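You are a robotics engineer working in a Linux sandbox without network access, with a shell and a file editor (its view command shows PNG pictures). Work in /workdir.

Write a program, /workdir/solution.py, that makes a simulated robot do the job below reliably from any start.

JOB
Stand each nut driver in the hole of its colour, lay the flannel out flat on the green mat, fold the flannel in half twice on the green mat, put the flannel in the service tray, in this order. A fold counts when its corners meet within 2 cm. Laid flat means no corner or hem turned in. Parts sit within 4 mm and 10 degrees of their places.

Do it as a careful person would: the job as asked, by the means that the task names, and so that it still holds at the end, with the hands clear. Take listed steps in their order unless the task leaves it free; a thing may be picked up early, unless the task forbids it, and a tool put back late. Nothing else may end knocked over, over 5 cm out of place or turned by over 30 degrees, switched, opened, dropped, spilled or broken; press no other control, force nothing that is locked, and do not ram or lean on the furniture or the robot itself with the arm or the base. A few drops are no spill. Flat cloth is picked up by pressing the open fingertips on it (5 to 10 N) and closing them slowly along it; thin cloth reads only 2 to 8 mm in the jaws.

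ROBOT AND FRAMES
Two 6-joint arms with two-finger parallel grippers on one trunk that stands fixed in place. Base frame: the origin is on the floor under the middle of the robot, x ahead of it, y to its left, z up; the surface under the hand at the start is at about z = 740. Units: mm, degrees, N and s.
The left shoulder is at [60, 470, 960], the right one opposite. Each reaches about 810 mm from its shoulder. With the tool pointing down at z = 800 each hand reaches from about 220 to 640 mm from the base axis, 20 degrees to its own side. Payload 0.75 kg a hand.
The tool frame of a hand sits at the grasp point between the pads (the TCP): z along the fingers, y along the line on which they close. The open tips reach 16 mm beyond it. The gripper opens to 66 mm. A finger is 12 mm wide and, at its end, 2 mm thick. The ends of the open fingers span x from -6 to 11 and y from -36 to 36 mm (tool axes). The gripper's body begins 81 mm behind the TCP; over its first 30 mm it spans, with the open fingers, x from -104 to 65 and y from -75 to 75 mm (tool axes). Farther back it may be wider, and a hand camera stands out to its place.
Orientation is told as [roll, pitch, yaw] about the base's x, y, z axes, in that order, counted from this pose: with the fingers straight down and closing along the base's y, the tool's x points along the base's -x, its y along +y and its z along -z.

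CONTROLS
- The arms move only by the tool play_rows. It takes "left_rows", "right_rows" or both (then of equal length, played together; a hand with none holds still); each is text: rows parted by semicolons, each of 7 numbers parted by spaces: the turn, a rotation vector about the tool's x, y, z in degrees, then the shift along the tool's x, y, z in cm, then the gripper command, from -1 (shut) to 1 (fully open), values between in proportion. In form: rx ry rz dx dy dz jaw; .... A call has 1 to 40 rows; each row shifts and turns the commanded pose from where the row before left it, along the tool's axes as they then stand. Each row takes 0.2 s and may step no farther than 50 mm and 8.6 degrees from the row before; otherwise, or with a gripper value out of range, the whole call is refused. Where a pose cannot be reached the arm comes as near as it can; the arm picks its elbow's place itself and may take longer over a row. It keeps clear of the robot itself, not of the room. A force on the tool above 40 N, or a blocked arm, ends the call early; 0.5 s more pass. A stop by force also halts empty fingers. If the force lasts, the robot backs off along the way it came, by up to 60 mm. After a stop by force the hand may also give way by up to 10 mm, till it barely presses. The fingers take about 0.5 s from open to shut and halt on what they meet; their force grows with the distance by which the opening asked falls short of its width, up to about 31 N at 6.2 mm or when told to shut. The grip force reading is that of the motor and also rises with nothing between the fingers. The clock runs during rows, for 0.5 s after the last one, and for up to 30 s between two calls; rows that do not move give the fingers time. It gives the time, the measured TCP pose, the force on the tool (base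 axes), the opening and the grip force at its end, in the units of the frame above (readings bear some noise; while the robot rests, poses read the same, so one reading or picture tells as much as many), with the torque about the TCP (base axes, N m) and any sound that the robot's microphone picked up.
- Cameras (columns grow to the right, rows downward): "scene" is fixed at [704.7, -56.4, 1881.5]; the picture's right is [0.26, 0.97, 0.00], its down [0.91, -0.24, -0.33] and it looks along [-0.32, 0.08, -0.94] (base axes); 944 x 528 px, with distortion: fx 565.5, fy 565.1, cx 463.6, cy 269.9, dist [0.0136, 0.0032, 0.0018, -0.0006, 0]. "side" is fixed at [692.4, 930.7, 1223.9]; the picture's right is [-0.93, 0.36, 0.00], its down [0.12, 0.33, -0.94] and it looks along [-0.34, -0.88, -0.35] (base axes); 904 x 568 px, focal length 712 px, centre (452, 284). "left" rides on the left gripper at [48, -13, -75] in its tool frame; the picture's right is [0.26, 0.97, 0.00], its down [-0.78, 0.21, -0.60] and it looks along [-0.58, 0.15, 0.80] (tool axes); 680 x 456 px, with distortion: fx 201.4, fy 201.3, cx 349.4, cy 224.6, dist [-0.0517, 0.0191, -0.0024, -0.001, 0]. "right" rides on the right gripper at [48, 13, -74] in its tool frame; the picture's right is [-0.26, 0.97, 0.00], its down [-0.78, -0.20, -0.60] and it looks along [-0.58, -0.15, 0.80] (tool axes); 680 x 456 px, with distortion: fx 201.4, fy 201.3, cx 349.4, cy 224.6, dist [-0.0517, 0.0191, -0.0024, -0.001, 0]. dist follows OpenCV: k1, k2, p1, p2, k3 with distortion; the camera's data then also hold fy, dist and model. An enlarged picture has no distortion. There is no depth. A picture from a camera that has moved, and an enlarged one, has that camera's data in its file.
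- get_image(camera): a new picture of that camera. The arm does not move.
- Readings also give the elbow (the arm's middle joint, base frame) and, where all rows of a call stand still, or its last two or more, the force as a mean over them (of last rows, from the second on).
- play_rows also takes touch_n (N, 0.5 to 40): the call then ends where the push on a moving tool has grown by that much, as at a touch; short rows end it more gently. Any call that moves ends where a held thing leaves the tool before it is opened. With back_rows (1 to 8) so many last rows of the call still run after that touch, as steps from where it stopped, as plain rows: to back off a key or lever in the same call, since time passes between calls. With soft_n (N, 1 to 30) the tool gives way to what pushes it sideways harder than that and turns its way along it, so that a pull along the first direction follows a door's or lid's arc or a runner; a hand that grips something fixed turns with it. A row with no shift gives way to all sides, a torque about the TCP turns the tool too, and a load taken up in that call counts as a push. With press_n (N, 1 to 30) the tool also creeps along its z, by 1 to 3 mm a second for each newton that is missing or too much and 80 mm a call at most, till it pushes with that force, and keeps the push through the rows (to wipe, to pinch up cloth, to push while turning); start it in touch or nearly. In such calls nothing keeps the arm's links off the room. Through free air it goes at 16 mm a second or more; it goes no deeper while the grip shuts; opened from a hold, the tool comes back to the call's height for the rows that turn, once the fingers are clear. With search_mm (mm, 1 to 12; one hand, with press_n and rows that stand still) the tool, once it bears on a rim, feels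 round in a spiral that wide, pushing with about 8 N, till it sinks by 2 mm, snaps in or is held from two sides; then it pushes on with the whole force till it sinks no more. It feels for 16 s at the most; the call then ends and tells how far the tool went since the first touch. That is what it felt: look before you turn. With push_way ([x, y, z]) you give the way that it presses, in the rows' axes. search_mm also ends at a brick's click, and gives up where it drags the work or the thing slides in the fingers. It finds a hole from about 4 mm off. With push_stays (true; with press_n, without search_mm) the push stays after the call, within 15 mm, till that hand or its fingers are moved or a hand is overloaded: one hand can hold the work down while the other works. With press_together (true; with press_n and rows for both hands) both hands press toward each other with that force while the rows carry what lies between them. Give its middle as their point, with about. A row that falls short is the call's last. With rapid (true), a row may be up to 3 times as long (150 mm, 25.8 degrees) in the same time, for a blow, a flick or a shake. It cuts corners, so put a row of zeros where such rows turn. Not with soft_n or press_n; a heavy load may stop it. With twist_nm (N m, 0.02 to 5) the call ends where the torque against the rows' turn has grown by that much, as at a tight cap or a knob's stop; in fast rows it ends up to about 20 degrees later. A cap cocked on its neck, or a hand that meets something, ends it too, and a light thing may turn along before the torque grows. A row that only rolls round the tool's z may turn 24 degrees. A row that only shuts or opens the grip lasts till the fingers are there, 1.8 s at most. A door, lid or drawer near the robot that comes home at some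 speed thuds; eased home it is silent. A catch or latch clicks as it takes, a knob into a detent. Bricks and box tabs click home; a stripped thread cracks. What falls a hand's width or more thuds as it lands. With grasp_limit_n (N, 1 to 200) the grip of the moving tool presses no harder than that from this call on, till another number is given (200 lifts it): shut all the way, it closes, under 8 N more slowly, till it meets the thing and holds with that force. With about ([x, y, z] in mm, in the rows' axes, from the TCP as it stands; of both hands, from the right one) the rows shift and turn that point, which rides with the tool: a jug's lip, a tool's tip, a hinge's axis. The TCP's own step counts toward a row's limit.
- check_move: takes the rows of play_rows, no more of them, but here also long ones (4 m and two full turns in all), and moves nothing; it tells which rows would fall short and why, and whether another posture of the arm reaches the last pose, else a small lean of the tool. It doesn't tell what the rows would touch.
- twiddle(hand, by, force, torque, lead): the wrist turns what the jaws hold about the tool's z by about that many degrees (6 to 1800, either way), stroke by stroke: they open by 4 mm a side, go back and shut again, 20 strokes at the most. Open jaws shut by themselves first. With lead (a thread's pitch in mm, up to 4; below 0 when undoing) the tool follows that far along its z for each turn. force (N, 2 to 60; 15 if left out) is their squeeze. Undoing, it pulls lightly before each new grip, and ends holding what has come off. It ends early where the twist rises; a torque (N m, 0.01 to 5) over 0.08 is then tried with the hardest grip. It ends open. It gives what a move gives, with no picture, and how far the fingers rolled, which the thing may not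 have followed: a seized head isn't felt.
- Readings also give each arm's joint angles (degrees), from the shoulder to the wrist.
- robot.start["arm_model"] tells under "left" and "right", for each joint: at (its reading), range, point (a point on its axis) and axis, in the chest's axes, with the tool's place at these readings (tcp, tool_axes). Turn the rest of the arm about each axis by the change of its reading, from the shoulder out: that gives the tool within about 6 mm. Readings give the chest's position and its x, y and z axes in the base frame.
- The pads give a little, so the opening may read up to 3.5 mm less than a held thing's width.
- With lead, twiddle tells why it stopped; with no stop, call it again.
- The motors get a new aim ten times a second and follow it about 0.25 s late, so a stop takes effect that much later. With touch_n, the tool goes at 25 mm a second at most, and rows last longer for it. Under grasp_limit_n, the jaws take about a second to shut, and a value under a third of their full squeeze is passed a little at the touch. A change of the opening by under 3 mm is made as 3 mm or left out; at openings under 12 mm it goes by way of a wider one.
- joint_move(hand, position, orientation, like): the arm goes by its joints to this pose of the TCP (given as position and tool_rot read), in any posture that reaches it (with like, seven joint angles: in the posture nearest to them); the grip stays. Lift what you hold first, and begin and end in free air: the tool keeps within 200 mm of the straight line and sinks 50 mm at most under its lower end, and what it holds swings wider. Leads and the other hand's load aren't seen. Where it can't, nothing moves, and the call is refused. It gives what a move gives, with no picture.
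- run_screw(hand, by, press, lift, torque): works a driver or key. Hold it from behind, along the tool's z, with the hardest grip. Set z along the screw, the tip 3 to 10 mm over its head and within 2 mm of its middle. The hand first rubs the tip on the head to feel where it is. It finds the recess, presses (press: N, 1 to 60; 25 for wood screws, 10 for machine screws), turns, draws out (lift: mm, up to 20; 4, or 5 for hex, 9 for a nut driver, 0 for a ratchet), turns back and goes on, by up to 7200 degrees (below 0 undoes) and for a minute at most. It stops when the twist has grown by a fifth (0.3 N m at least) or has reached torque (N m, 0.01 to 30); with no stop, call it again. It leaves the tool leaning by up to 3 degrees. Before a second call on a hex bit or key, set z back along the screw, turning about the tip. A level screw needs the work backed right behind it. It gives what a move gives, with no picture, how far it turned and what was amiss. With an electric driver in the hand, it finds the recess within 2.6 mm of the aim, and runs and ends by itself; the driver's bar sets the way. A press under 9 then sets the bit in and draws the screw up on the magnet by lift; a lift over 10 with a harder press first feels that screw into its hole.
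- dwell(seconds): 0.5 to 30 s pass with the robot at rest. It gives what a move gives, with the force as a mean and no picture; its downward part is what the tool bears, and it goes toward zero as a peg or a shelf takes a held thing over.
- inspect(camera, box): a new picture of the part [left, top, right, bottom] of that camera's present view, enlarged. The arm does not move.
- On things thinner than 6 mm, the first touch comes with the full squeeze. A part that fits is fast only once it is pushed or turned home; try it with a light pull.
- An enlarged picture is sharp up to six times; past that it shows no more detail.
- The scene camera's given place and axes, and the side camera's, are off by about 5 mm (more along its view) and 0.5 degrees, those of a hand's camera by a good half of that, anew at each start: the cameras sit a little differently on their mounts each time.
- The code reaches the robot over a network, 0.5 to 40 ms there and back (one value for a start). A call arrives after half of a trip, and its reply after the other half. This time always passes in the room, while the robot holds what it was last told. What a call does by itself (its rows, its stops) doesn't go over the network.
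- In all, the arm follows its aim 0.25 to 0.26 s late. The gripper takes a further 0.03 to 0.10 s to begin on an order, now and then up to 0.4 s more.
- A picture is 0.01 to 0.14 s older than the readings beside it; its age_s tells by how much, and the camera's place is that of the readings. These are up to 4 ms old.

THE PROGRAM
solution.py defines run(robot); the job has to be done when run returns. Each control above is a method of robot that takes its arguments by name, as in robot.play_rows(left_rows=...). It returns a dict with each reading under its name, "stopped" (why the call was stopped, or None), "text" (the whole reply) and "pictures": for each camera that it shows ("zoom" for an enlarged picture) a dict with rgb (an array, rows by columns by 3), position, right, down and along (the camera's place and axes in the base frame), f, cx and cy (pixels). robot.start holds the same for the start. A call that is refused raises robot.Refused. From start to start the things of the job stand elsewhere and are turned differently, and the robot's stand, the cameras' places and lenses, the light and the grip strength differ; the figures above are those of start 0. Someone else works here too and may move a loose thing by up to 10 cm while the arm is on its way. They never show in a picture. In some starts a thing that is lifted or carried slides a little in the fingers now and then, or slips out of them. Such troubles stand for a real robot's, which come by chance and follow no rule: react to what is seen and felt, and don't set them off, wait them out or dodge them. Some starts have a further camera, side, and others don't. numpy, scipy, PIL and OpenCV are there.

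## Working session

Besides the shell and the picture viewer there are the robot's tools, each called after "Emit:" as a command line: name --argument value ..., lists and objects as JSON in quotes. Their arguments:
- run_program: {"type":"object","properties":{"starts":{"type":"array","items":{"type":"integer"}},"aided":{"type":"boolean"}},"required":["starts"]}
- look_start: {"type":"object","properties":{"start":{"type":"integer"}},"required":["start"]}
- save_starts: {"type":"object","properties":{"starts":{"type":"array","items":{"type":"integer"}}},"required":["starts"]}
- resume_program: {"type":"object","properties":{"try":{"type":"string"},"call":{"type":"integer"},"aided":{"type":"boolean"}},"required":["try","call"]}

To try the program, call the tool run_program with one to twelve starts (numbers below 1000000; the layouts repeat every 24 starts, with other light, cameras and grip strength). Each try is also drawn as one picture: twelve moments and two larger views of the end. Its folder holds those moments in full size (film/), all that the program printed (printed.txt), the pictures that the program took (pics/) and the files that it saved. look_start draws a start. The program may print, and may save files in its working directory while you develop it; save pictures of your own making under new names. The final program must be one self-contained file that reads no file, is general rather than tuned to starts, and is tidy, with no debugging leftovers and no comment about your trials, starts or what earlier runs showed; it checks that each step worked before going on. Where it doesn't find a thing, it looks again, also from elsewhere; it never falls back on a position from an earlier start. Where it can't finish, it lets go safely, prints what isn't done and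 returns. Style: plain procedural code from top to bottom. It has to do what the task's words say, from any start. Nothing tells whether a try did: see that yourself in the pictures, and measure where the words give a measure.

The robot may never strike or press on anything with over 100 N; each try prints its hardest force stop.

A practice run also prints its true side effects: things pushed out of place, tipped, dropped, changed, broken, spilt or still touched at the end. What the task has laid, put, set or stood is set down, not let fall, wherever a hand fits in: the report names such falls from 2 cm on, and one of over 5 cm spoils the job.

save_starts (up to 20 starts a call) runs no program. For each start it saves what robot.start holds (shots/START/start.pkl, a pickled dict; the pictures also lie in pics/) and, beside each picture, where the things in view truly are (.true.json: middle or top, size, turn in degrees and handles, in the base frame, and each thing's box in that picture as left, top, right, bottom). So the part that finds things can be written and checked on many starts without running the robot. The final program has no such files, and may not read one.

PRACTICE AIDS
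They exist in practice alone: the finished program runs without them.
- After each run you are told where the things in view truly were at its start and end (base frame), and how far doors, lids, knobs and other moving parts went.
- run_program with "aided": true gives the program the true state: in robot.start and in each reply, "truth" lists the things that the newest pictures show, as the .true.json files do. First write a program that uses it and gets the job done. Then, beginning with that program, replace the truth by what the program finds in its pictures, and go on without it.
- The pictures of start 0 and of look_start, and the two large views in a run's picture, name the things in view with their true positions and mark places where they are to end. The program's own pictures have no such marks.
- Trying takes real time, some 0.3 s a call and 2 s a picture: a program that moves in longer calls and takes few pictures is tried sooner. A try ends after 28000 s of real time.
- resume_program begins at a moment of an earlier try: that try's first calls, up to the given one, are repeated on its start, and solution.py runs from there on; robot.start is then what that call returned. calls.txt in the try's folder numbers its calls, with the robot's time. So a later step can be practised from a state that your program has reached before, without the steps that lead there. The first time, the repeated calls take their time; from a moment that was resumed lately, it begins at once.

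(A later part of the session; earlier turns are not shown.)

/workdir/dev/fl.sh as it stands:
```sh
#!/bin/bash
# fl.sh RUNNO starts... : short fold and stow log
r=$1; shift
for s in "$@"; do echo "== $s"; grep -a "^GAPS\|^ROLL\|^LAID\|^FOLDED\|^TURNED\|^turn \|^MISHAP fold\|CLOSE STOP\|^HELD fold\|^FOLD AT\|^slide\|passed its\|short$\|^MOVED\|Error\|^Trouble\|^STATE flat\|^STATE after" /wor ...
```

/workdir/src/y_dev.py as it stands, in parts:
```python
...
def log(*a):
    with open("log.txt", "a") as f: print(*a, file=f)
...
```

Emit:
run_program --starts '[72,73,74,75,76,77,78,79,82,86,90,92]' --aided true

```text
start 72: the program ran to its end; ended at 1336 s after 843 calls; force stops 0; side effects: none; picture: runs/093_start72/film.png
truly, at the start (base frame, mm): service tray middle [413.0, 282.0, 769.0], turned -90.0 degrees; red nut driver middle [394.0, 213.0, 756.0], turned -90.0 degrees; orange nut driver middle [393.0, 397.0, 756.0], turned -90.0 degrees; yellow nut driver middle [393.0, 167.0, 756.0], turned -90.0 degrees; green nut driver middle [393.0, 305.0, 756.0], turned -90.0 degrees; blue nut driver middle [394.0, 351.0, 756.0], turned -90.0 degrees; black nut driver middle [393.0, 259.0, 756.0], turned -90.0 degrees; flannel middle [411.0, -125.0, 763.0], its own corners [[483.0, -145.0, 743.0], [396.0, -236.0, 744.0], [305.0, -164.0, 741.0], [476.0, -35.0, 741.0]], 19% lying open; green mat top [440.0, -128.0, 740.0], turned -90.0 degrees; service tray top [392.0, 282.0, 746.0], turned -90.0 degrees
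truly, at the end (base frame, mm): service tray middle [413.0, 282.0, 769.0], turned -90.0 degrees; red nut driver middle [533.0, 412.0, 813.0], turned 95.0 degrees; orange nut driver middle [532.0, 362.0, 813.0], turned 92.0 degrees; yellow nut driver middle [534.0, 307.0, 813.0], turned 90.0 degrees; green nut driver middle [533.0, 256.0, 813.0], turned 90.0 degrees; blue nut driver middle [533.0, 204.0, 813.0], turned 91.0 degrees; black nut driver middle [534.0, 152.0, 813.0], turned 89.0 degrees; flannel middle [521.0, -200.0, 750.0], its own corners [[516.0, -371.0, 753.0], [506.0, -14.0, 755.0], [480.0, -8.0, 741.0], [541.0, -381.0, 741.0]], 39% lying open; green mat top [440.0, -128.0, 740.0], turned -90.0 degrees; service tray top [392.0, 282.0, 746.0], turned -90.0 degrees; folded blue work t-shirt middle [464.0, 621.0, 769.0], turned -89.0 degrees; folded blue work t-shirt middle [481.0, 626.0, 749.0], turned -91.0 degrees
Not done: laying the flannel flat and folding it; putting the flannel in the tray (time).

start 73: the program ran to its end; ended at 1392 s after 876 calls; force stops 0; side effects: none; picture: runs/093_start73/film.png
truly, at the start (base frame, mm): service tray middle [463.0, 232.0, 769.0], turned -90.0 degrees; red nut driver middle [444.0, 163.0, 756.0], turned -90.0 degrees; orange nut driver middle [443.0, 347.0, 756.0], turned -90.0 degrees; yellow nut driver middle [443.0, 117.0, 756.0], turned -90.0 degrees; green nut driver middle [443.0, 255.0, 756.0], turned -90.0 degrees; blue nut driver middle [444.0, 301.0, 756.0], turned -90.0 degrees; black nut driver middle [443.0, 209.0, 756.0], turned -90.0 degrees; flannel middle [410.0, -200.0, 761.0], its own corners [[486.0, -192.0, 750.0], [431.0, -313.0, 745.0],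 [331.0, -288.0, 741.0], [440.0, -108.0, 741.0]], 19% lying open; green mat top [490.0, -178.0, 740.0], turned -90.0 degrees; service tray top [442.0, 232.0, 746.0], turned -90.0 degrees
truly, at the end (base frame, mm): service tray middle [463.0, 232.0, 769.0], turned -90.0 degrees; red nut driver middle [582.0, 362.0, 813.0], turned 91.0 degrees; orange nut driver middle [584.0, 308.0, 813.0], turned 92.0 degrees; yellow nut driver middle [582.0, 257.0, 813.0], turned 90.0 degrees; green nut driver middle [582.0, 208.0, 813.0], turned 92.0 degrees; blue nut driver middle [585.0, 153.0, 813.0], turned 98.0 degrees; black nut driver middle [583.0, 103.0, 813.0], turned 91.0 degrees; flannel middle [488.0, -175.0, 742.0], its own corners [[319.0, 19.0, 741.0], [323.0, -368.0, 750.0], [655.0, -374.0, 749.0], [652.0, 21.0, 747.0]], 98% lying open; green mat top [490.0, -178.0, 740.0], turned -90.0 degrees; service tray top [442.0, 232.0, 746.0], turned -90.0 degrees; folded blue work t-shirt middle [514.0, 571.0, 769.0], turned -89.0 degrees; folded blue work t-shirt middle [531.0, 576.0, 749.0], turned -91.0 degrees
Not done: laying the flannel flat and folding it; putting the flannel in the tray (time).

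start 74: the program ran to its end; ended at 1441 s after 839 calls; force stops 0; side effects: none; picture: runs/093_start74/film.png
truly, at the start (base frame, mm): service tray middle [413.0, 82.0, 769.0], turned -90.0 degrees; red nut driver middle [394.0, 13.0, 756.0], turned -90.0 degrees; orange nut driver middle [393.0, 197.0, 756.0], turned -90.0 degrees; yellow nut driver middle [393.0, -33.0, 756.0], turned -90.0 degrees; green nut driver middle [393.0, 105.0, 756.0], turned -90.0 degrees; blue nut driver middle [394.0, 151.0, 756.0], turned -90.0 degrees; black nut driver middle [393.0, 59.0, 756.0], turned -90.0 degrees; flannel middle [466.0, -285.0, 764.0], its own corners [[543.0, -294.0, 741.0], [452.0, -400.0, 742.0], [355.0, -336.0, 741.0], [515.0, -232.0, 742.0]], 19% lying open; green mat top [440.0, -328.0, 740.0], turned -90.0 degrees; service tray top [392.0, 82.0, 746.0], turned -90.0 degrees; folded blue work t-shirt middle [464.0, 421.0, 769.0], turned -89.0 degrees; folded blue work t-shirt middle [481.0, 426.0, 749.0], turned -91.0 degrees
truly, at the end (base frame, mm): service tray middle [413.0, 82.0, 769.0], turned -90.0 degrees; red nut driver middle [534.0, 212.0, 813.0], turned 91.0 degrees; orange nut driver middle [533.0, 161.0, 813.0], turned 89.0 degrees; yellow nut driver middle [533.0, 106.0, 813.0], turned 100.0 degrees; green nut driver middle [534.0, 57.0, 813.0], turned 91.0 degrees; blue nut driver middle [533.0, 4.0, 813.0], turned 84.0 degrees; black nut driver middle [534.0, -49.0, 813.0], turned -29.0 degrees; flannel middle [434.0, -353.0, 745.0], its own corners [[319.0, -557.0, 745.0], [295.0, -166.0, 755.0], [516.0, -168.0, 741.0], [498.0, -476.0, 760.0]], 62% lying open; green mat top [440.0, -328.0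, 740.0], turned -90.0 degrees; service tray top [392.0, 82.0, 746.0], turned -90.0 degrees; folded blue work t-shirt middle [464.0, 421.0, 769.0], turned -89.0 degrees; folded blue work t-shirt middle [481.0, 426.0, 749.0], turned -91.0 degrees
Not done: laying the flannel flat and folding it; putting the flannel in the tray (time).

start 75: the program ran to its end; ended at 1403 s after 772 calls; force stops 0; side effects: none; picture: runs/093_start75/film.png
truly, at the start (base frame, mm): service tray middle [463.0, 332.0, 769.0], turned -90.0 degrees; red nut driver middle [444.0, 263.0, 756.0], turned -90.0 degrees; orange nut driver middle [443.0, 447.0, 756.0], turned -90.0 degrees; yellow nut driver middle [443.0, 217.0, 756.0], turned -90.0 degrees; green nut driver middle [443.0, 355.0, 756.0], turned -90.0 degrees; blue nut driver middle [444.0, 401.0, 756.0], turned -90.0 degrees; black nut driver middle [443.0, 309.0, 756.0], turned -90.0 degrees; flannel middle [478.0, -79.0, 763.0], its own corners [[552.0, -91.0, 741.0], [474.0, -187.0, 743.0], [370.0, -134.0, 741.0], [547.0, 18.0, 741.0]], 20% lying open; green mat top [490.0, -78.0, 740.0], turned -90.0 degrees; service tray top [442.0, 332.0, 746.0], turned -90.0 degrees
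truly, at the end (base frame, mm): service tray middle [463.0, 332.0, 769.0], turned -90.0 degrees; red nut driver middle [584.0, 462.0, 813.0], turned 81.0 degrees; orange nut driver middle [582.0, 410.0, 813.0], turned 94.0 degrees; yellow nut driver middle [585.0, 358.0, 813.0], turned 92.0 degrees; green nut driver middle [583.0, 307.0, 813.0], turned 91.0 degrees; blue nut driver middle [583.0, 254.0, 813.0], turned 90.0 degrees; black nut driver middle [583.0, 202.0, 813.0], turned 91.0 degrees; flannel middle [487.0, -82.0, 743.0], its own corners [[355.0, 99.0, 746.0], [335.0, -275.0, 744.0], [657.0, -273.0, 755.0], [625.0, 117.0, 758.0]], 91% lying open; green mat top [490.0, -78.0, 740.0], turned -90.0 degrees; service tray top [442.0, 332.0, 746.0], turned -90.0 degrees; folded blue work t-shirt middle [514.0, 671.0, 769.0], turned -89.0 degrees; folded blue work t-shirt middle [531.0, 676.0, 749.0], turned -91.0 degrees
Not done: laying the flannel flat and folding it; putting the flannel in the tray (time).

start 76: the program ran to its end; ended at 1325 s after 857 calls; force stops 0; side effects: none; picture: runs/093_start76/film.png
truly, at the start (base frame, mm): service tray middle [463.0, 332.0, 769.0], turned -90.0 degrees; red nut driver middle [444.0, 263.0, 756.0], turned -90.0 degrees; orange nut driver middle [443.0, 447.0, 756.0], turned -90.0 degrees; yellow nut driver middle [443.0, 217.0, 756.0], turned -90.0 degrees; green nut driver middle [443.0, 355.0, 756.0], turned -90.0 degrees; blue nut driver middle [444.0, 401.0, 756.0], turned -90.0 degrees; black nut driver middle [443.0, 309.0, 756.0], turned -90.0 degrees; flannel middle [479.0, -73.0, 763.0], its own corners [[553.0, -80.0, 750.0], [492.0, -187.0, 745.0], [387.0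, -140.0, 741.0], [514.0, -8.0, 741.0]], 17% lying open; green mat top [490.0, -78.0, 740.0], turned -90.0 degrees; service tray top [442.0, 332.0, 746.0], turned -90.0 degrees
truly, at the end (base frame, mm): service tray middle [463.0, 332.0, 769.0], turned -90.0 degrees; red nut driver middle [583.0, 462.0, 813.0], turned 100.0 degrees; orange nut driver middle [583.0, 412.0, 813.0], turned 157.0 degrees; yellow nut driver middle [585.0, 360.0, 813.0], turned 90.0 degrees; green nut driver middle [582.0, 307.0, 813.0], turned 78.0 degrees; blue nut driver middle [583.0, 254.0, 813.0], turned 89.0 degrees; black nut driver middle [585.0, 202.0, 813.0], turned 90.0 degrees; flannel middle [430.0, 142.0, 753.0], its own corners [[508.0, 98.0, 751.0], [508.0, 53.0, 748.0], [509.0, 54.0, 745.0], [503.0, 104.0, 749.0]], 22% lying open; green mat top [490.0, -78.0, 740.0], turned -90.0 degrees; service tray top [442.0, 332.0, 746.0], turned -90.0 degrees; folded blue work t-shirt middle [514.0, 671.0, 769.0], turned -89.0 degrees; folded blue work t-shirt middle [531.0, 676.0, 749.0], turned -91.0 degrees
Not done: putting the flannel in the tray (time).

start 77: the program ran to its end; ended at 1365 s after 863 calls; force stops 0; side effects: none; picture: runs/093_start77/film.png
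truly, at the start (base frame, mm): service tray middle [513.0, 232.0, 769.0], turned -90.0 degrees; red nut driver middle [494.0, 163.0, 756.0], turned -90.0 degrees; orange nut driver middle [493.0, 347.0, 756.0], turned -90.0 degrees; yellow nut driver middle [493.0, 117.0, 756.0], turned -90.0 degrees; green nut driver middle [493.0, 255.0, 756.0], turned -90.0 degrees; blue nut driver middle [494.0, 301.0, 756.0], turned -90.0 degrees; black nut driver middle [493.0, 209.0, 756.0], turned -90.0 degrees; flannel middle [542.0, -197.0, 764.0], its own corners [[618.0, -202.0, 741.0], [539.0, -300.0, 741.0], [455.0, -277.0, 743.0], [613.0, -91.0, 741.0]], 19% lying open; green mat top [540.0, -178.0, 740.0], turned -90.0 degrees; service tray top [492.0, 232.0, 746.0], turned -90.0 degrees
truly, at the end (base frame, mm): service tray middle [513.0, 232.0, 769.0], turned -90.0 degrees; red nut driver middle [632.0, 363.0, 813.0], turned 31.0 degrees; orange nut driver middle [632.0, 309.0, 813.0], turned 90.0 degrees; yellow nut driver middle [634.0, 257.0, 813.0], turned 77.0 degrees; green nut driver middle [633.0, 207.0, 813.0], turned 91.0 degrees; blue nut driver middle [635.0, 153.0, 813.0], turned 37.0 degrees; black nut driver middle [635.0, 102.0, 813.0], turned 88.0 degrees; flannel middle [605.0, -162.0, 747.0], its own corners [[585.0, 66.0, 769.0], [452.0, -267.0, 763.0], [626.0, -401.0, 741.0], [620.0, -43.0, 745.0]], 55% lying open; green mat top [540.0, -178.0, 740.0], turned -90.0 degrees; service tray top [492.0, 232.0, 746.0], turned -90.0 degrees; folded blue work t-shirt middle [564.0, 571.0, 769.0], turned -89.0 degrees; folded blue work t-shirt middle [581.0, 576.0, 749.0], turned -91.0 degrees
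Not done: laying the flannel flat and folding it; putting the flannel in the tray (time).

start 78: the program ran to its end; ended at 1285 s after 767 calls; force stops 0; side effects: none; picture: runs/093_start78/film.png
truly, at the start (base frame, mm): service tray middle [413.0, 182.0, 769.0], turned -90.0 degrees; red nut driver middle [394.0, 113.0, 756.0], turned -90.0 degrees; orange nut driver middle [393.0, 297.0, 756.0], turned -90.0 degrees; yellow nut driver middle [393.0, 67.0, 756.0], turned -90.0 degrees; green nut driver middle [393.0, 205.0, 756.0], turned -90.0 degrees; blue nut driver middle [394.0, 251.0, 756.0], turned -90.0 degrees; black nut driver middle [393.0, 159.0, 756.0], turned -90.0 degrees; flannel middle [441.0, -161.0, 761.0], its own corners [[517.0, -167.0, 753.0], [447.0, -267.0, 744.0], [342.0, -223.0, 741.0], [506.0, -54.0, 741.0]], 19% lying open; green mat top [440.0, -228.0, 740.0], turned -90.0 degrees; service tray top [392.0, 182.0, 746.0], turned -90.0 degrees
truly, at the end (base frame, mm): service tray middle [413.0, 182.0, 769.0], turned -90.0 degrees; red nut driver middle [533.0, 312.0, 813.0], turned 91.0 degrees; orange nut driver middle [533.0, 259.0, 813.0], turned 89.0 degrees; yellow nut driver middle [532.0, 207.0, 813.0], turned 90.0 degrees; green nut driver middle [532.0, 157.0, 813.0], turned 91.0 degrees; blue nut driver middle [533.0, 105.0, 813.0], turned 91.0 degrees; black nut driver middle [533.0, 52.0, 813.0], turned 91.0 degrees; flannel middle [479.0, -213.0, 746.0], its own corners [[389.0, -11.0, 741.0], [332.0, -393.0, 744.0], [522.0, -418.0, 742.0], [525.0, -42.0, 742.0]], 64% lying open; green mat top [440.0, -228.0, 740.0], turned -90.0 degrees; service tray top [392.0, 182.0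, 746.0], turned -90.0 degrees; folded blue work t-shirt middle [464.0, 521.0, 769.0], turned -89.0 degrees; folded blue work t-shirt middle [481.0, 526.0, 749.0], turned -91.0 degrees
Not done: laying the flannel flat and folding it; putting the flannel in the tray (time).

start 79: the program ran to its end; ended at 440 s after 276 calls; force stops 0; side effects: none; picture: runs/093_start79/film.png
truly, at the start (base frame, mm): service tray middle [563.0, 232.0, 769.0], turned -90.0 degrees; red nut driver middle [544.0, 163.0, 756.0], turned -90.0 degrees; orange nut driver middle [543.0, 347.0, 756.0], turned -90.0 degrees; yellow nut driver middle [543.0, 117.0, 756.0], turned -90.0 degrees; green nut driver middle [543.0, 255.0, 756.0], turned -90.0 degrees; blue nut driver middle [544.0, 301.0, 756.0], turned -90.0 degrees; black nut driver middle [543.0, 209.0, 756.0], turned -90.0 degrees; flannel middle [482.0, -147.0, 761.0], its own corners [[569.0, -154.0, 754.0], [513.0, -261.0, 742.0], [412.0, -246.0, 741.0], [516.0, -48.0, 741.0]], 21% lying open; green mat top [590.0, -178.0, 740.0], turned -90.0 degrees; service tray top [542.0, 232.0, 746.0], turned -90.0 degrees
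truly, at the end (base frame, mm): service tray middle [554.0, 234.0, 769.0], turned -90.0 degrees; red nut driver middle [541.0, 229.0, 756.0], turned -90.0 degrees; orange nut driver middle [674.0, 312.0, 813.0], turned 91.0 degrees; yellow nut driver middle [675.0, 259.0, 813.0], turned 91.0 degrees; green nut driver middle [675.0, 208.0, 813.0], turned 90.0 degrees; blue nut driver middle [676.0, 157.0, 813.0], turned 105.0 degrees; black nut driver middle [676.0, 106.0, 813.0], turned 80.0 degrees; flannel middle [482.0, -147.0, 761.0], its own corners [[569.0, -154.0, 754.0], [513.0, -261.0, 742.0], [412.0, -246.0, 741.0], [516.0, -48.0, 741.0]], 21% lying open; green mat top [590.0, -178.0, 740.0], turned -90.0 degrees; service tray top [533.0, 234.0, 746.0], turned -90.0 degrees; folded blue work t-shirt middle [614.0, 571.0, 769.0], turned -89.0 degrees
Not done: standing the nut drivers; laying the flannel flat and folding it; putting the flannel in the tray (not standing: red).

start 82: the program ran to its end; ended at 564 s after 353 calls; force stops 0; side effects: none; picture: runs/093_start82/film.png
truly, at the start (base frame, mm): service tray middle [463.0, 32.0, 769.0], turned -90.0 degrees; red nut driver middle [444.0, -37.0, 756.0], turned -90.0 degrees; orange nut driver middle [443.0, 147.0, 756.0], turned -90.0 degrees; yellow nut driver middle [443.0, -83.0, 756.0], turned -90.0 degrees; green nut driver middle [443.0, 55.0, 756.0], turned -90.0 degrees; blue nut driver middle [444.0, 101.0, 756.0], turned -90.0 degrees; black nut driver middle [443.0, 9.0, 756.0], turned -90.0 degrees; flannel middle [393.0, -332.0, 762.0], its own corners [[470.0, -333.0, 747.0], [412.0, -445.0, 743.0], [319.0, -423.0, 741.0], [443.0, -247.0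, 754.0]], 19% lying open; green mat top [490.0, -378.0, 740.0], turned -90.0 degrees; service tray top [442.0, 32.0, 746.0], turned -90.0 degrees
truly, at the end (base frame, mm): service tray middle [463.0, 32.0, 769.0], turned -90.0 degrees; red nut driver middle [583.0, 162.0, 813.0], turned 91.0 degrees; orange nut driver middle [583.0, 110.0, 813.0], turned 91.0 degrees; yellow nut driver middle [584.0, 57.0, 813.0], turned 122.0 degrees; green nut driver middle [585.0, 4.0, 813.0], turned 84.0 degrees; blue nut driver middle [583.0, -47.0, 813.0], turned 61.0 degrees; black nut driver middle [584.0, -99.0, 813.0], turned 91.0 degrees; flannel middle [484.0, -358.0, 741.0], its own corners [[643.0, -157.0, 748.0], [648.0, -547.0, 750.0], [319.0, -558.0, 741.0], [312.0, -171.0, 743.0]], 99% lying open; green mat top [490.0, -378.0, 740.0], turned -90.0 degrees; service tray top [442.0, 32.0, 746.0], turned -90.0 degrees; folded blue work t-shirt middle [514.0, 371.0, 769.0], turned -89.0 degrees; folded blue work t-shirt middle [531.0, 376.0, 749.0], turned -91.0 degrees
Not done: laying the flannel flat and folding it; putting the flannel in the tray (the folds did not meet).

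start 86: the program ran to its end; ended at 1398 s after 868 calls; force stops 0; side effects: none; picture: runs/093_start86/film.png
truly, at the start (base frame, mm): service tray middle [363.0, 432.0, 769.0], turned -90.0 degrees; red nut driver middle [344.0, 363.0, 756.0], turned -90.0 degrees; orange nut driver middle [343.0, 547.0, 756.0], turned -90.0 degrees; yellow nut driver middle [343.0, 317.0, 756.0], turned -90.0 degrees; green nut driver middle [343.0, 455.0, 756.0], turned -90.0 degrees; blue nut driver middle [344.0, 501.0, 756.0], turned -90.0 degrees; black nut driver middle [343.0, 409.0, 756.0], turned -90.0 degrees; flannel middle [311.0, 74.0, 761.0], its own corners [[391.0, 57.0, 741.0], [316.0, -38.0, 742.0], [217.0, -1.0, 741.0], [365.0, 175.0, 741.0]], 20% lying open; green mat top [390.0, 22.0, 740.0], turned -90.0 degrees; service tray top [342.0, 432.0, 746.0], turned -90.0 degrees
truly, at the end (base frame, mm): service tray middle [363.0, 432.0, 769.0], turned -90.0 degrees; red nut driver middle [483.0, 562.0, 813.0], turned 90.0 degrees; orange nut driver middle [483.0, 509.0, 813.0], turned 109.0 degrees; yellow nut driver middle [484.0, 457.0, 813.0], turned 78.0 degrees; green nut driver middle [485.0, 404.0, 813.0], turned 98.0 degrees; blue nut driver middle [484.0, 355.0, 813.0], turned 90.0 degrees; black nut driver middle [484.0, 301.0, 813.0], turned 93.0 degrees; flannel middle [478.0, 22.0, 745.0], its own corners [[491.0, 196.0, 741.0], [340.0, -86.0, 762.0], [552.0, -199.0, 745.0], [492.0, 151.0, 742.0]], 66% lying open; green mat top [390.0, 22.0, 740.0], turned -90.0 degrees; service tray top [342.0, 432.0, 746.0], turned -90.0 degrees; folded blue work t-shirt middle [414.0, 771.0, 769.0], turned -89.0 degrees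; folded blue work t-shirt middle [431.0, 776.0, 749.0], turned -91.0 degrees
Not done: laying the flannel flat and folding it; putting the flannel in the tray (time).

start 90: the program ran to its end; ended at 1403 s after 917 calls; force stops 0; side effects: none; picture: runs/093_start90/film.png
truly, at the start (base frame, mm): service tray middle [463.0, 132.0, 769.0], turned -90.0 degrees; red nut driver middle [444.0, 63.0, 756.0], turned -90.0 degrees; orange nut driver middle [443.0, 247.0, 756.0], turned -90.0 degrees; yellow nut driver middle [443.0, 17.0, 756.0], turned -90.0 degrees; green nut driver middle [443.0, 155.0, 756.0], turned -90.0 degrees; blue nut driver middle [444.0, 201.0, 756.0], turned -90.0 degrees; black nut driver middle [443.0, 109.0, 756.0], turned -90.0 degrees; flannel middle [480.0, -239.0, 760.0], its own corners [[552.0, -243.0, 749.0], [490.0, -348.0, 742.0], [416.0, -321.0, 741.0], [529.0, -154.0, 741.0]], 18% lying open; green mat top [490.0, -278.0, 740.0], turned -90.0 degrees; service tray top [442.0, 132.0, 746.0], turned -90.0 degrees
truly, at the end (base frame, mm): service tray middle [463.0, 132.0, 769.0], turned -90.0 degrees; red nut driver middle [584.0, 262.0, 813.0], turned 90.0 degrees; orange nut driver middle [583.0, 209.0, 813.0], turned 92.0 degrees; yellow nut driver middle [584.0, 158.0, 813.0], turned 90.0 degrees; green nut driver middle [582.0, 106.0, 813.0], turned 90.0 degrees; blue nut driver middle [584.0, 53.0, 813.0], turned 90.0 degrees; black nut driver middle [583.0, 1.0, 813.0], turned 69.0 degrees; flannel middle [511.0, -296.0, 748.0], its own corners [[384.0, -462.0, 753.0], [449.0, -79.0, 741.0], [554.0, -119.0, 741.0], [606.0, -462.0, 745.0]], 49% lying open; green mat top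 [490.0, -278.0, 740.0], turned -90.0 degrees; service tray top [442.0, 132.0, 746.0], turned -90.0 degrees; folded blue work t-shirt middle [514.0, 471.0, 769.0], turned -89.0 degrees; folded blue work t-shirt middle [531.0, 476.0, 749.0], turned -91.0 degrees
Not done: laying the flannel flat and folding it; putting the flannel in the tray (time).

start 92: the program ran to its end; ended at 1474 s after 836 calls; force stops 0; side effects: none; picture: runs/093_start92/film.png
truly, at the start (base frame, mm): service tray middle [413.0, 132.0, 769.0], turned -90.0 degrees; red nut driver middle [393.0, 63.0, 756.0], turned -90.0 degrees; orange nut driver middle [393.0, 247.0, 756.0], turned -90.0 degrees; yellow nut driver middle [393.0, 17.0, 756.0], turned -90.0 degrees; green nut driver middle [393.0, 155.0, 756.0], turned -90.0 degrees; blue nut driver middle [394.0, 201.0, 756.0], turned -90.0 degrees; black nut driver middle [393.0, 109.0, 756.0], turned -90.0 degrees; flannel middle [436.0, -191.0, 760.0], its own corners [[512.0, -189.0, 749.0], [458.0, -301.0, 748.0], [345.0, -271.0, 741.0], [474.0, -127.0, 742.0]], 18% lying open; green mat top [440.0, -278.0, 740.0], turned -90.0 degrees; service tray top [392.0, 132.0, 746.0], turned -90.0 degrees
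truly, at the end (base frame, mm): service tray middle [413.0, 132.0, 769.0], turned -90.0 degrees; red nut driver middle [533.0, 262.0, 813.0], turned 90.0 degrees; orange nut driver middle [533.0, 210.0, 813.0], turned 91.0 degrees; yellow nut driver middle [533.0, 157.0, 813.0], turned 98.0 degrees; green nut driver middle [533.0, 106.0, 813.0], turned 91.0 degrees; blue nut driver middle [534.0, 53.0, 813.0], turned 82.0 degrees; black nut driver middle [533.0, 2.0, 813.0], turned -96.0 degrees; flannel middle [421.0, -266.0, 743.0], its own corners [[569.0, -464.0, 745.0], [561.0, -91.0, 763.0], [248.0, -79.0, 753.0], [290.0, -459.0, 750.0]], 90% lying open; green mat top [440.0, -278.0, 740.0], turned -90.0 degrees; service tray top [392.0, 132.0, 746.0], turned -90.0 degrees; folded blue work t-shirt middle [463.0, 471.0, 769.0], turned -89.0 degrees; folded blue work t-shirt middle [480.0, 476.0, 749.0], turned -91.0 degrees
Not done: laying the flannel flat and folding it; putting the flannel in the tray (time).
```

```bash
cd /workdir; cat > dev/sl.sh <<'EOF'
#!/bin/bash
# sl.sh RUNNO starts... : short spreading log
r=$1; shift
for s in "$@"; do echo "== $s"; awk '/STATE after1/{f=1} f' /workdir/runs/${r}_start$s/log.txt | grep -a "^DO\|^MISHAP\|^SPAN\|HELD hem False\|^slide\|STATE round\|STATE f\|^flat.*share \(0.9\|1\)\|short$\|passed its\|^MOVED\|Error\|^Mishap\|^Trouble\|^LAY OUT\|MISSED\|CLOSE STOP" | sed 's/STATE round\([0-9]*\) t \([0-9]*\).*/#\1@\2/; s/^DO //; s/\(SPAN [0-9]*\).*/\1/; s/^\[ *[0-9]* *\([0-9]*\).*fell short/short@\1/; s/^\[ *[0-9]* *\([0-9]*\).*passed its.*/FORCE@\1/; s/^ *TEXT.*//; s/array//; s/^LAY OUT flung \(.\).*short/\1/; s/^slide \(\[[^]]*\]\).*/slide\1/; s/\(share [0-9.]*\).*/\1/; s/\([0-9]\)\.[0-9]\?\([] ]\)/\1\2/g; s/  */ /g;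 s/^flat? //; s/share //; s/dent /d/' | uniq | cut -c1-70 | tr '\n' ';'; echo; done
EOF
bash dev/sl.sh 093 72 73 74 75 76 77 78 82 86 90 92
```

```text
== 72
#29@269;open_up;#59@369;open_up;SPAN 371;#66@435;lay_out;SPAN 362;T 0;#68@506;[ 0 -0 -3 25] d3 [ 7 8 8 10 ] 0.997;[ 5 -1 -3 24] d2 [ 0 9 9 10 ] 1.001;lay_away;SPAN 357;#71@590;lay_out;SPAN 362;F 0;#73@640;[-6 13 5 16 ] d5 [9 6 9 6] 0.989;[-2 0 6 12] d4 [10 5 8 6] 1.005;STATE flat t 669.9;STATE fold1 t 746.7;short@760;MISHAP fold the near edge could not be taken;#91@800;open_up;SPAN 357;#101@872;open_up;SPAN 329;#108@943;open_up;MISHAP the flannel does not hang between the hands;#116@1017;open_up;#150@1153;open_up;#180@1257;open_up;SPAN 326;
== 73
#42@299;open_up;SPAN 357;#71@446;[ 8 46 7 1] d6 [ 9 10 5 9 ] 0.955;lay_out;slide[17 45];SPAN 366;T 0;#75@527;[-0 27 -3 5] d6 [ 6 10 9 8] 0.983;[ 1 27 -3 -1 ] d7 [ 8 10 9 9] 0.985;lay_away;SPAN 362;#78@600;lay_out;SPAN 360;F 0;#80@653;[ 9 2 -4 1] d10 [ 9 7 10 9] 1.002;[ 4 -1 -4 -1] d6 [ 9 10 10 9] 1.012;STATE flat t 682.4;STATE fold1 t 755.2;STATE fold2 t 903.9;MISHAP fold the corners of a fold do not meet;#112@909;open_up;#146@1059;open_up;#176@1167;open_up;SPAN 369;#188@1241;lay_out;SPAN 363;T 0;#190@1297;[ 1 18 -0 18 ] d9 [10 10 10 9] 0.947;lay_away;SPAN 364;#192@1340;lay_out;SPAN 355;F 0;
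== 74
#35@299;open_up;SPAN 322;#59@400;lay_away;SPAN 302;#61@452;lay_out;SPAN 369;T 0;#63@520;[ 2 17 1 12] d8 [ 8 9 10 8] 0.951;lay_away;SPAN 363;#65@562;lay_out;SPAN 360;F 0;#67@622;slide[59 -0];[ 5 6 -2 3] d3 [ 7 10 9 8] 1.003;STATE flat t 638.2;STATE fold1 t 719.9;MISHAP fold the folded flannel is out of reach;#82@725;open_up;SPAN 320;#89@796;open_up;SPAN 344;#103@875;lay_out;slide[-95 17];SPAN 355;T 0;short@931;#107@952;[-0 19 -1 41] d4 [ 5 10 10 5] 0.934;lay_away;SPAN 356;#109@997;lay_out;slide[-92 -26];SPAN 352;F 0;#113@1076;slide[59 -0];[ 1 17 -3 3 ] d6 [8 9 9 9] 0.994;[ 3 16 -4 5] d6 [9 9 9 9] 0.993;lay_away;SPAN 359;#118@1171;lay_out;SPAN 354;T 0;#120@1233;[-8 20 -4 22] d5 [ 7 8 10 6] 0.966;[ 8 2 -6 7] d19 [ 9 10 10 7] 0.972;lay_away;SPAN 357;#123@1308;open_up;SPAN 331;
== 75
#27@256;open_up;SPAN 319;#38@327;lay_away;SPAN 251;#40@379;lay_away;SPAN 363;#42@427;lay_out;SPAN 362;T 0;#44@492;[-7 18 -2 15] d2 [ 8 10 9 8] 0.966;[ 3 -0 -4 -1] d20 [ 9 10 9 9] 0.984;lay_away;SPAN 364;#47@567;lay_out;SPAN 368;F 0;#49@617;[-0 40 -5 37] d6 [ 9 10 10 8] 0.904;lay_away;SPAN 352;#51@661;open_up;SPAN 310;#59@729;lay_out;SPAN 336;T 0;#61@779;[-0 27 -2 36] d8 [ 9 9 10 9] 0.913;lay_away;SPAN 368;#63@822;lay_out;SPAN 362;F 0;#65@880;[-5 18 2 4] d6 [ 8 10 8 9] 0.978;[0 3 1 4] d5 [ 8 10 8 0 ] 1.006;lay_away;SPAN 363;#68@966;lay_out;SPAN 359;T 0;#70@1025;[-3 17 -6 31] d4 [ 9 10 9 8] 0.960;lay_away;SPAN 366;#72@1074;open_up;SPAN 316;#78@1137;lay_out;SPAN 369;F 0;#80@1193;[-6 12 5 32] d9 [ 8 8 10 8] 0.933;lay_away;SPAN 369;#82@1233;lay_out;SPAN 362;T 0;#84@1292;[-10 21 -1 41] d5 [ 7 10 8 9] 0.929;lay_away;SPAN 362;#86@1334;lay_out;SPAN 363;F 0;
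== 76
#43@323;open_up;#75@450;open_up;short@539;SPAN 301;#103@564;open_up;SPAN 314;#114@639;lay_out;SPAN 354;T 0;#116@690;[-2 13 3 10] d6 [ 5 10 10 9] 0.967;[ 1 -1 2 -3] d18 [ 9 10 10 9] 0.990;lay_away;SPAN 366;#119@758;lay_out;SPAN 363;F 0;#121@821;[-4 8 -7 20] d3 [ 8 9 10 9] 0.996;[-0 1 -7 3] d4 [ 7 10 10 9] 1.014;STATE flat t 848.8;STATE fold1 t 922.0;SWEEP MISSED;short@1086;STATE fold2 t 1161.6;slide[ -46 -134];slide[ 0 -69];
== 77
#58@328;open_up;short@383;SPAN 356;#70@410;lay_out;SPAN 363;T 0;#72@484;[-0 7 -5 17] d7 [ 9 10 10 8] 0.968;[ 0 -2 -4 20] d13 [ 9 10 10 8] 0.973;lay_away;SPAN 359;#75@569;lay_out;SPAN 364;F 0;#77@621;slide[45 -0];[ 7 -1 0 7] d4 [ 8 9 10 0 ] 1.005;lay_away;SPAN 355;#81@687;lay_out;SPAN 356;T 0;#83@748;[-2 2 1 12] d5 [ 6 10 9 8] 1.008;[-2 -0 0 0] d5 [ 7 10 9 8] 1.017;STATE flat t 777.4;STATE fold1 t 855.3;STATE fold2 t 972.1;MISHAP fold the corners of a fold do not meet;#116@977;open_up;SPAN 320;#127@1095;open_up;SPAN 317;#133@1162;open_up;SPAN 316;#139@1234;open_up;short@1334;SPAN 370;
== 78
#33@286;open_up;#65@413;open_up;SPAN 344;#77@525;open_up;SPAN 323;#92@608;lay_out;SPAN 359;T 0;#94@663;[-3 8 5 6] d3 [ 6 9 10 9] 1.000;[-4 -1 6 0] d3 [ 9 10 10 9] 1.007;STATE flat t 691.0;STATE fold1 t 778.1;MISHAP fold the near edge could not be taken;#112@829;open_up;SPAN 371;#127@918;lay_out;slide[-177 9];SPAN 294;T 0;#131@993;slide[11 -0 ];lay_away;SPAN 358;#135@1072;open_up;SPAN 333;#161@1179;lay_out;SPAN 352;F 0;#163@1239;[ 2 24 -0 27] d10 [ 6 10 10 8] 0.930;lay_away;SPAN 363;
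== 82
#27@298;open_up;SPAN 369;#64@432;lay_out;slide[19 30];SPAN 362;T 0;#68@510;slide[130 0];[4 1 0 3 ] d3 [ 8 10 10 9] 1.000;STATE flat t 530.4;MISHAP fold the near edge could not be taken;#71@535;[4 2 0 3 ] d2 [ 8 10 10 8] 1.000;STATE flat t 535.9;MISHAP fold the near edge could not be taken;#72@541;[5 0 2 1] d3 [ 8 10 10 9] 1.000;STATE flat t 541.3;MISHAP fold the near edge could not be taken;#73@546;[5 0 2 1] d3 [ 8 10 10 9] 1.000;STATE flat t 546.7;MISHAP fold the near edge could not be taken;#74@552;[4 2 2 1] d2 [ 8 10 10 9] 1.000;STATE flat t 552.1;MISHAP fold the near edge could not be taken;#75@557;[4 2 2 1] d2 [ 8 10 10 9] 1.000;STATE flat t 557.4;MISHAP fold the near edge could not be taken;
== 86
#54@316;open_up;SPAN 331;#66@393;lay_away;SPAN 289;#68@444;lay_out;SPAN 359;T 0;#70@494;[ 4 1 -2 16] d4 [ 6 10 10 8] 0.991;[ 6 0 -2 6] d5 [ 9 10 10 8] 0.997;STATE flat t 521.9;STATE fold1 t 589.1;MISHAP fold the near edge could not be taken;#86@635;open_up;short@733;SPAN 366;#116@762;open_up;short@801;SPAN 326;#122@826;open_up;short@916;SPAN 317;#151@940;lay_out;SPAN 358;T 0;#153@1010;slide[-13 0 ];MOVED 1314.0;slide[-13 0 ];MOVED 1307.25;slide[-12 0 ];[-1 58 8 13] d2 [ 9 10 4 9] 0.970;lay_away;SPAN 362;#161@1105;lay_away;SPAN 313;#163@1146;lay_out;SPAN 365;F 0;#165@1196;[-1 57 -0 17] d2 [ 9 10 0 8] 0.971;lay_away;SPAN 361;#167@1238;lay_away;SPAN 317;#169@1299;[-3 55 12 18] d10 [ 9 10 4 6] 0.930;open_up;short@1369;SPAN 354;
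== 90
#49@324;open_up;short@416;#79@434;open_up;SPAN 370;#93@516;lay_out;slide[-195 -5];SPAN 365;T 0;#97@593;slide[14 -2];[ 2 -0 -5 27] d12 [ 9 8 8 10 ] 0.965;[ 9 1 -4 9] d18 [10 8 8 10 ] 0.980;lay_away;slide[23 12];SPAN 365;#104@699;lay_out;SPAN 357;F 0;#106@757;slide[71 -0];[ 3 -1 -3 7] d3 [10 8 10 10] 1.003;STATE flat t 775.3;STATE fold1 t 858.6;short@872;short@876;MISHAP fold the folded flannel is out of reach;#125@914;open_up;SPAN 379;#154@1030;lay_out;slide[-167 -77];slide[31 -6];SPAN 359;T 0;#160@1132;slide[25 -0];[10 0 -3 4 ] d4 [ 8 10 10 7] 0.994;STATE flat t 1151.0;STATE fold1 t 1229.5;MISHAP fold the folded flannel is out of reach;#177@1235;open_up;SPAN 328;#197@1329;open_up;SPAN 329;
== 92
#35@310;open_up;SPAN 358;#47@387;lay_away;SPAN 309;#49@439;lay_out;SPAN 359;T 0;#51@512;[12 6 28 15] d14 [6 6 0 8] 0.961;lay_away;SPAN 347;#53@574;lay_out;SPAN 330;F 0;#55@624;[ 6 31 0 24] d2 [ 7 4 10 9] 0.971;lay_away;SPAN 333;#57@673;lay_out;SPAN 357;T 0;#59@725;[ 1 15 24 19] d4 [8 6 0 8] 0.985;open_up;SPAN 371;#67@812;lay_away;slide[-139 -34 ];SPAN 322;#71@886;lay_out;SPAN 358;F 0;#73@956;[ 8 15 18 19] d6 [9 8 0 9] 0.969;lay_away;SPAN 346;#75@1004;lay_out;SPAN 333;T 0;#77@1063;[ 3 34 -0 26 ] d3 [9 4 9 9] 0.957;lay_away;SPAN 340;#79@1108;lay_out;SPAN 360;F 0;#81@1162;[ 0 23 6 39] d9 [9 9 8 9 ] 0.902;open_up;SPAN 370;#99@1252;lay_out;slide[-79 26];SPAN 329;T 0;#103@1327;[ 6 3 -3 43] d4 [ 4 9 9 10 ] 0.973;lay_away;slide[29 -0];SPAN 326;#107@1406;lay_out;SPAN 349;F 0;#109@1457;[ 6 10 14 27 ] d5 [7 0 7 0 ] 0.969;lay_away;slide[33 -0];
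```

```bash
cd /workdir; bash dev/fl.sh 093 72 73 74 76 77 78 86 90 | grep -v "^slide\|STATE after\|short@\|GAPS1 high\|GAPS1 lowered\|GAPS1 released"
```

```text
== 72
STATE flat t 669.9
ROLL [152.5 179.8] [35. 35.]
ROLL [149.5 173.4] [35. 19.]
ROLL [147.1 171.2] [35. 4.]
GAPS1 patted [62, -2, 6] [-52, -3, 1] 3d 63
FOLDED? [402.1 148.3 386.1 142.9] [149. 154.3] share 0.460
turn [343.2 -36.4] [331.9 -40.7] -83.52126499245392 83.87260617966194
GAPS1 turned [63, -27, 7] [-49, 7, 1] 3d 69
TURNED [[-133, 171], [-193, 36], [198, -44], [217, 104]]
turn [349.6 -38.9] [331.9 -40.7] -10.940409883327806 11.291751070535838
MISHAP fold the near edge could not be taken
== 73
STATE flat t 682.4
ROLL [165.9 164.4] [35. 35.]
GAPS1 patted [-1, -5, 9] [-5, -8, 5] 3d 11
FOLDED? [398.1 165.9 392.1 163.9] [168.3 165. ] share 0.508
turn [380.9 -65.9] [381. -54.] -90.84614602313015 90.69157098907101
GAPS1 turned [-3, -3, 7] [-6, -7, 4] 3d 10
TURNED [[-119, 219], [-199, 73], [178, -38], [212, 125]]
turn [401.6 -53.4] [381. -54.] -16.35928257312136 16.204707539062213
GAPS1 turned [-2, -4, 7] [-6, -7, 5] 3d 10
TURNED [[-167, 199], [-194, 33], [197, -12], [219, 151]]
turn [382.6 -71.6] [381. -54.] -7.016786845033067 6.862211810973918
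ROLL [201.5 198.3] [33. 33.]
GAPS2 high [7, -4, 4] [-85, -9, 62] [-82, -7, 58] 3d 109 xy 92
ROLL [201.1 198.5] [17.7 23.5]
GAPS2 high [7, -4, 4] [-69, -9, 62] [-66, -5, 58] 3d 96 xy 76
ROLL [190.5 185.4] [ 4. 13.7]
GAPS2 high [7, -4, 4] [-55, -9, 62] [-52, -7, 58] 3d 85 xy 62
GAPS2 lowered [7, -5, 4] [-19, -7, 12] [-15, -4, 7] 3d 27 xy 26
GAPS2 released [8, -5, 1] [31, -3, 10] [25, -2, 15] 3d 33 xy 31
GAPS2 patted [8, -4, 0] [32, -1, 6] [27, 1, 6] 3d 33 xy 32
FOLDED? [165.6 200.4 167. 207.4] [210. 205.7] share 0.272
MISHAP fold the corners of a fold do not meet
== 74
STATE flat t 638.2
ROLL [163.3 162.9] [35. 35.]
GAPS1 patted [-12, -1, 11] [-2, 0, 4] 3d 16
FOLDED? [401.1 158.6 392.9 162.1] [165.6 163.4] share 0.504
turn [ 338.9 -198.6] [ 336. -204.6] -90.54004436778445 90.42858731757451
MISHAP fold the folded flannel is out of reach
== 76
STATE flat t 848.8
ROLL [166.6 165.8] [35. 35.]
GAPS1 patted [2, -2, 4] [-1, -1, 2] 3d 5
FOLDED? [397.1 167.7 396.5 165.7] [167.4 167.4] share 0.513
turn [379.3 26.9] [382.1 -39.5] -89.26666383209277 89.02382202965691
GAPS1 turned [1, -1, 4] [-1, -1, 3] 3d 4
TURNED [[-166, 134], [-191, -33], [202, -83], [222, 80]]
turn [385.5 -40. ] [382.1 -39.5] -7.800667431654391 7.557825629218513
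ROLL [187.8 190.3] [33. 33.]
GAPS2 high [-82, -7, 60] [-81, -5, 65] [1, -2, 6] 3d 104 xy 83
GAPS2 lowered [-38, -10, 13] [-36, -7, 17] [1, -1, 5] 3d 41 xy 40
GAPS2 released [-43, -9, 11] [-41, -7, 14] [1, -1, 4] 3d 45 xy 45
GAPS2 patted [-49, -13, 5] [-42, -9, 7] [1, -1, 2] 3d 52 xy 51
FOLDED? [166.9 180.7 171.6 180.4] [157. 196.7] share 0.239
FOLD AT [-158.9 -1.1] -171.16480750465658
GAPS2 look [-50, -5, 5] [-43, -2, 7] [1, -1, 2] 3d 52 xy 51
FOLD AT [-111.1 -221.6] -90.2451362847664
GAPS2 look [-51, -6, 5] [-44, -2, 8] [0, -1, 2] 3d 52 xy 51
FOLD AT [-102.4 -292.6] -88.26995891858219
GAPS2 look [-49, -6, 6] [-45, 0, 9] [1, -1, 3] 3d 50 xy 50
HELD fold 3.8 29.0
GAPS2 held [-52, -8, 5] [-47, -2, 8] [0, -2, 4] 3d 53 xy 53
GAPS2 wall [-50, -6, 4] [-43, -2, 7] [1, -2, 4] 3d 51 xy 51
FOLD AT [-66.1 322.7] 90.03828557251661
GAPS2 look [-50, -6, 4] [-44, -1, 6] [1, -1, 3] 3d 51 xy 51
HELD fold 0.0 21.1
GAPS2 held [-50, -6, 4] [-44, -1, 6] [1, -1, 3] 3d 51 xy 51
FOLD AT [-65. 323.1] 89.47096567159039
GAPS2 look [-50, -6, 4] [-44, -1, 6] [1, -1, 3] 3d 51 xy 51
HELD fold 0.0 22.5
GAPS2 held [-50, -6, 4] [-44, -1, 6] [1, -1, 3] 3d 51 xy 51
FOLD AT [-63.5 322. ] 89.37699954458664
GAPS2 look [-50, -7, 4] [-44, -1, 6] [1, -1, 3] 3d 51 xy 51
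HELD fold 0.0 23.0
GAPS2 held [-50, -7, 4] [-44, -1, 6] [1, -1, 3] 3d 51 xy 51
FOLD AT [-63. 322.] 89.23098932253686
GAPS2 look [-50, -7, 4] [-44, -2, 7] [1, -1, 3] 3d 51 xy 51
HELD fold 0.0 22.9
GAPS2 held [-50, -7, 4] [-44, -2, 6] [1, -1, 3] 3d 51 xy 51
FOLD AT [-62.8 322. ] 89.04576522194479
GAPS2 look [-50, -7, 4] [-44, -2, 6] [1, -1, 3] 3d 51 xy 51
HELD fold 0.0 21.4
GAPS2 held [-50, -7, 4] [-44, -2, 6] [1, -1, 3] 3d 51 xy 51
== 77
STATE flat t 777.4
ROLL [168.3 162.7] [35. 35.]
ROLL [168.5 161.4] [29. 35.]
ROLL [168.4 161.2] [22.7 35. ]
GAPS1 patted [7, -11, 12] [14, -3, 7] 3d 18
FOLDED? [402.9 167.8 396.8 156.7] [163. 171.4] share 0.511
turn [444.5 -45. ] [433.8 -54.7] -90.7261887620477 81.44180667430197
GAPS1 turned [3, -11, 13] [14, -7, 7] 3d 17
TURNED [[-142, 213], [-199, 66], [185, -52], [229, 110]]
turn [442.7 -60.6] [433.8 -54.7] -16.60914523475238 7.324763147006678
ROLL [197.2 200. ] [33. 33.]
GAPS2 high [5, 30, 4] [-73, 25, 63] [-148, -178, 6] 3d 259 xy 259
ROLL [198.2 199.7] [25.5 20.4]
GAPS2 high [141, 175, 0] [146, 205, 4] [77, 201, 64] 3d 252 xy 252
ROLL [195.1 197.5] [16.1 8.2]
GAPS2 high [131, 176, 0] [136, 206, 4] [77, 202, 64] 3d 247 xy 247
GAPS2 lowered [101, 178, 0] [105, 208, 0] [88, 202, 5] 3d 233 xy 233
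GAPS2 released [5, 31, 0] [21, 28, 15] [-103, -179, 2] 3d 242 xy 242
GAPS2 patted [4, 31, 0] [23, 32, 9] [-92, -182, 2] 3d 243 xy 243
FOLDED? [183. 201.1 163.7 198. ] [193.8 218.5] share 0.295
MISHAP fold the corners of a fold do not meet
== 78
STATE flat t 691.0
ROLL [153.3 169.4] [35. 35.]
ROLL [152.7 169.5] [35. 27.]
ROLL [151.1 169.3] [35. 18.9]
GAPS1 patted [-32, 6, 6] [-44, -1, 2] 3d 44
FOLDED? [404.3 151.6 385.4 150. ] [149.2 152.4] share 0.458
turn [ 341.8 -110.7] [ 332.7 -103.1] -89.6979979441939 89.6648369631539
GAPS1 turned [-26, 20, 4] [-40, 9, 3] 3d 41
TURNED [[-149, 200], [-194, 71], [195, -9], [217, 138]]
turn [ 342.2 -106.1] [ 332.7 -103.1] -10.695113034798611 10.661952053758625
MISHAP fold the near edge could not be taken
== 86
STATE flat t 521.9
ROLL [165.1 165.1] [35. 35.]
GAPS1 patted [1, -4, 4] [-4, 1, 11] 3d 12
FOLDED? [395.6 171. 392.7 162.4] [165.8 164.1] share 0.507
turn [275.2 121.9] [309.9 -39.9] -88.41500963354976 88.3491488829655
GAPS1 turned [1, -4, 3] [-4, 2, 12] 3d 13
TURNED [[-139, 31], [-150, -131], [242, -161], [255, 6]]
turn [313.5 -33.7] [309.9 -39.9] -4.0677105078021345 4.001849757217883
MISHAP fold the near edge could not be taken
MOVED 1314.0
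MOVED 1307.25
== 90
STATE flat t 775.3
ROLL [161.5 168.2] [35. 35.]
ROLL [161.7 168.2] [35. 29.2]
ROLL [161.5 168.2] [35. 23.5]
GAPS1 patted [-1, 3, 1] [3, -1, 7] 3d 8
FOLDED? [397.7 169. 399.2 163.2] [165.4 167.5] share 0.509
turn [ 386.2 -143.4] [ 385.7 -155.7] -87.0634833687695 86.40823047338517
GAPS1 turned [2, 2, 1] [2, -4, 4] 3d 6
TURNED [[-198, 149], [-11, -201], [139, -119], [-52, 224]]
turn [ 403.9 -159.9] [ 385.7 -155.7] -62.076556681259724 61.42130378587538
MISHAP fold the folded flannel is out of reach
STATE flat t 1151.0
ROLL [159.9 170. ] [35. 35.]
ROLL [159.1 170.1] [35. 26.]
ROLL [155.8 170.5] [35. 16.7]
GAPS1 patted [-57, -16, 7] [-44, 6, 7] 3d 60
FOLDED? [400.6 149.1 388.8 151. ] [150.9 153.7] share 0.461
turn [ 393.3 -146.1] [ 385.7 -155.7] -88.6035194374354 87.94826654205104
MISHAP fold the folded flannel is out of reach
```

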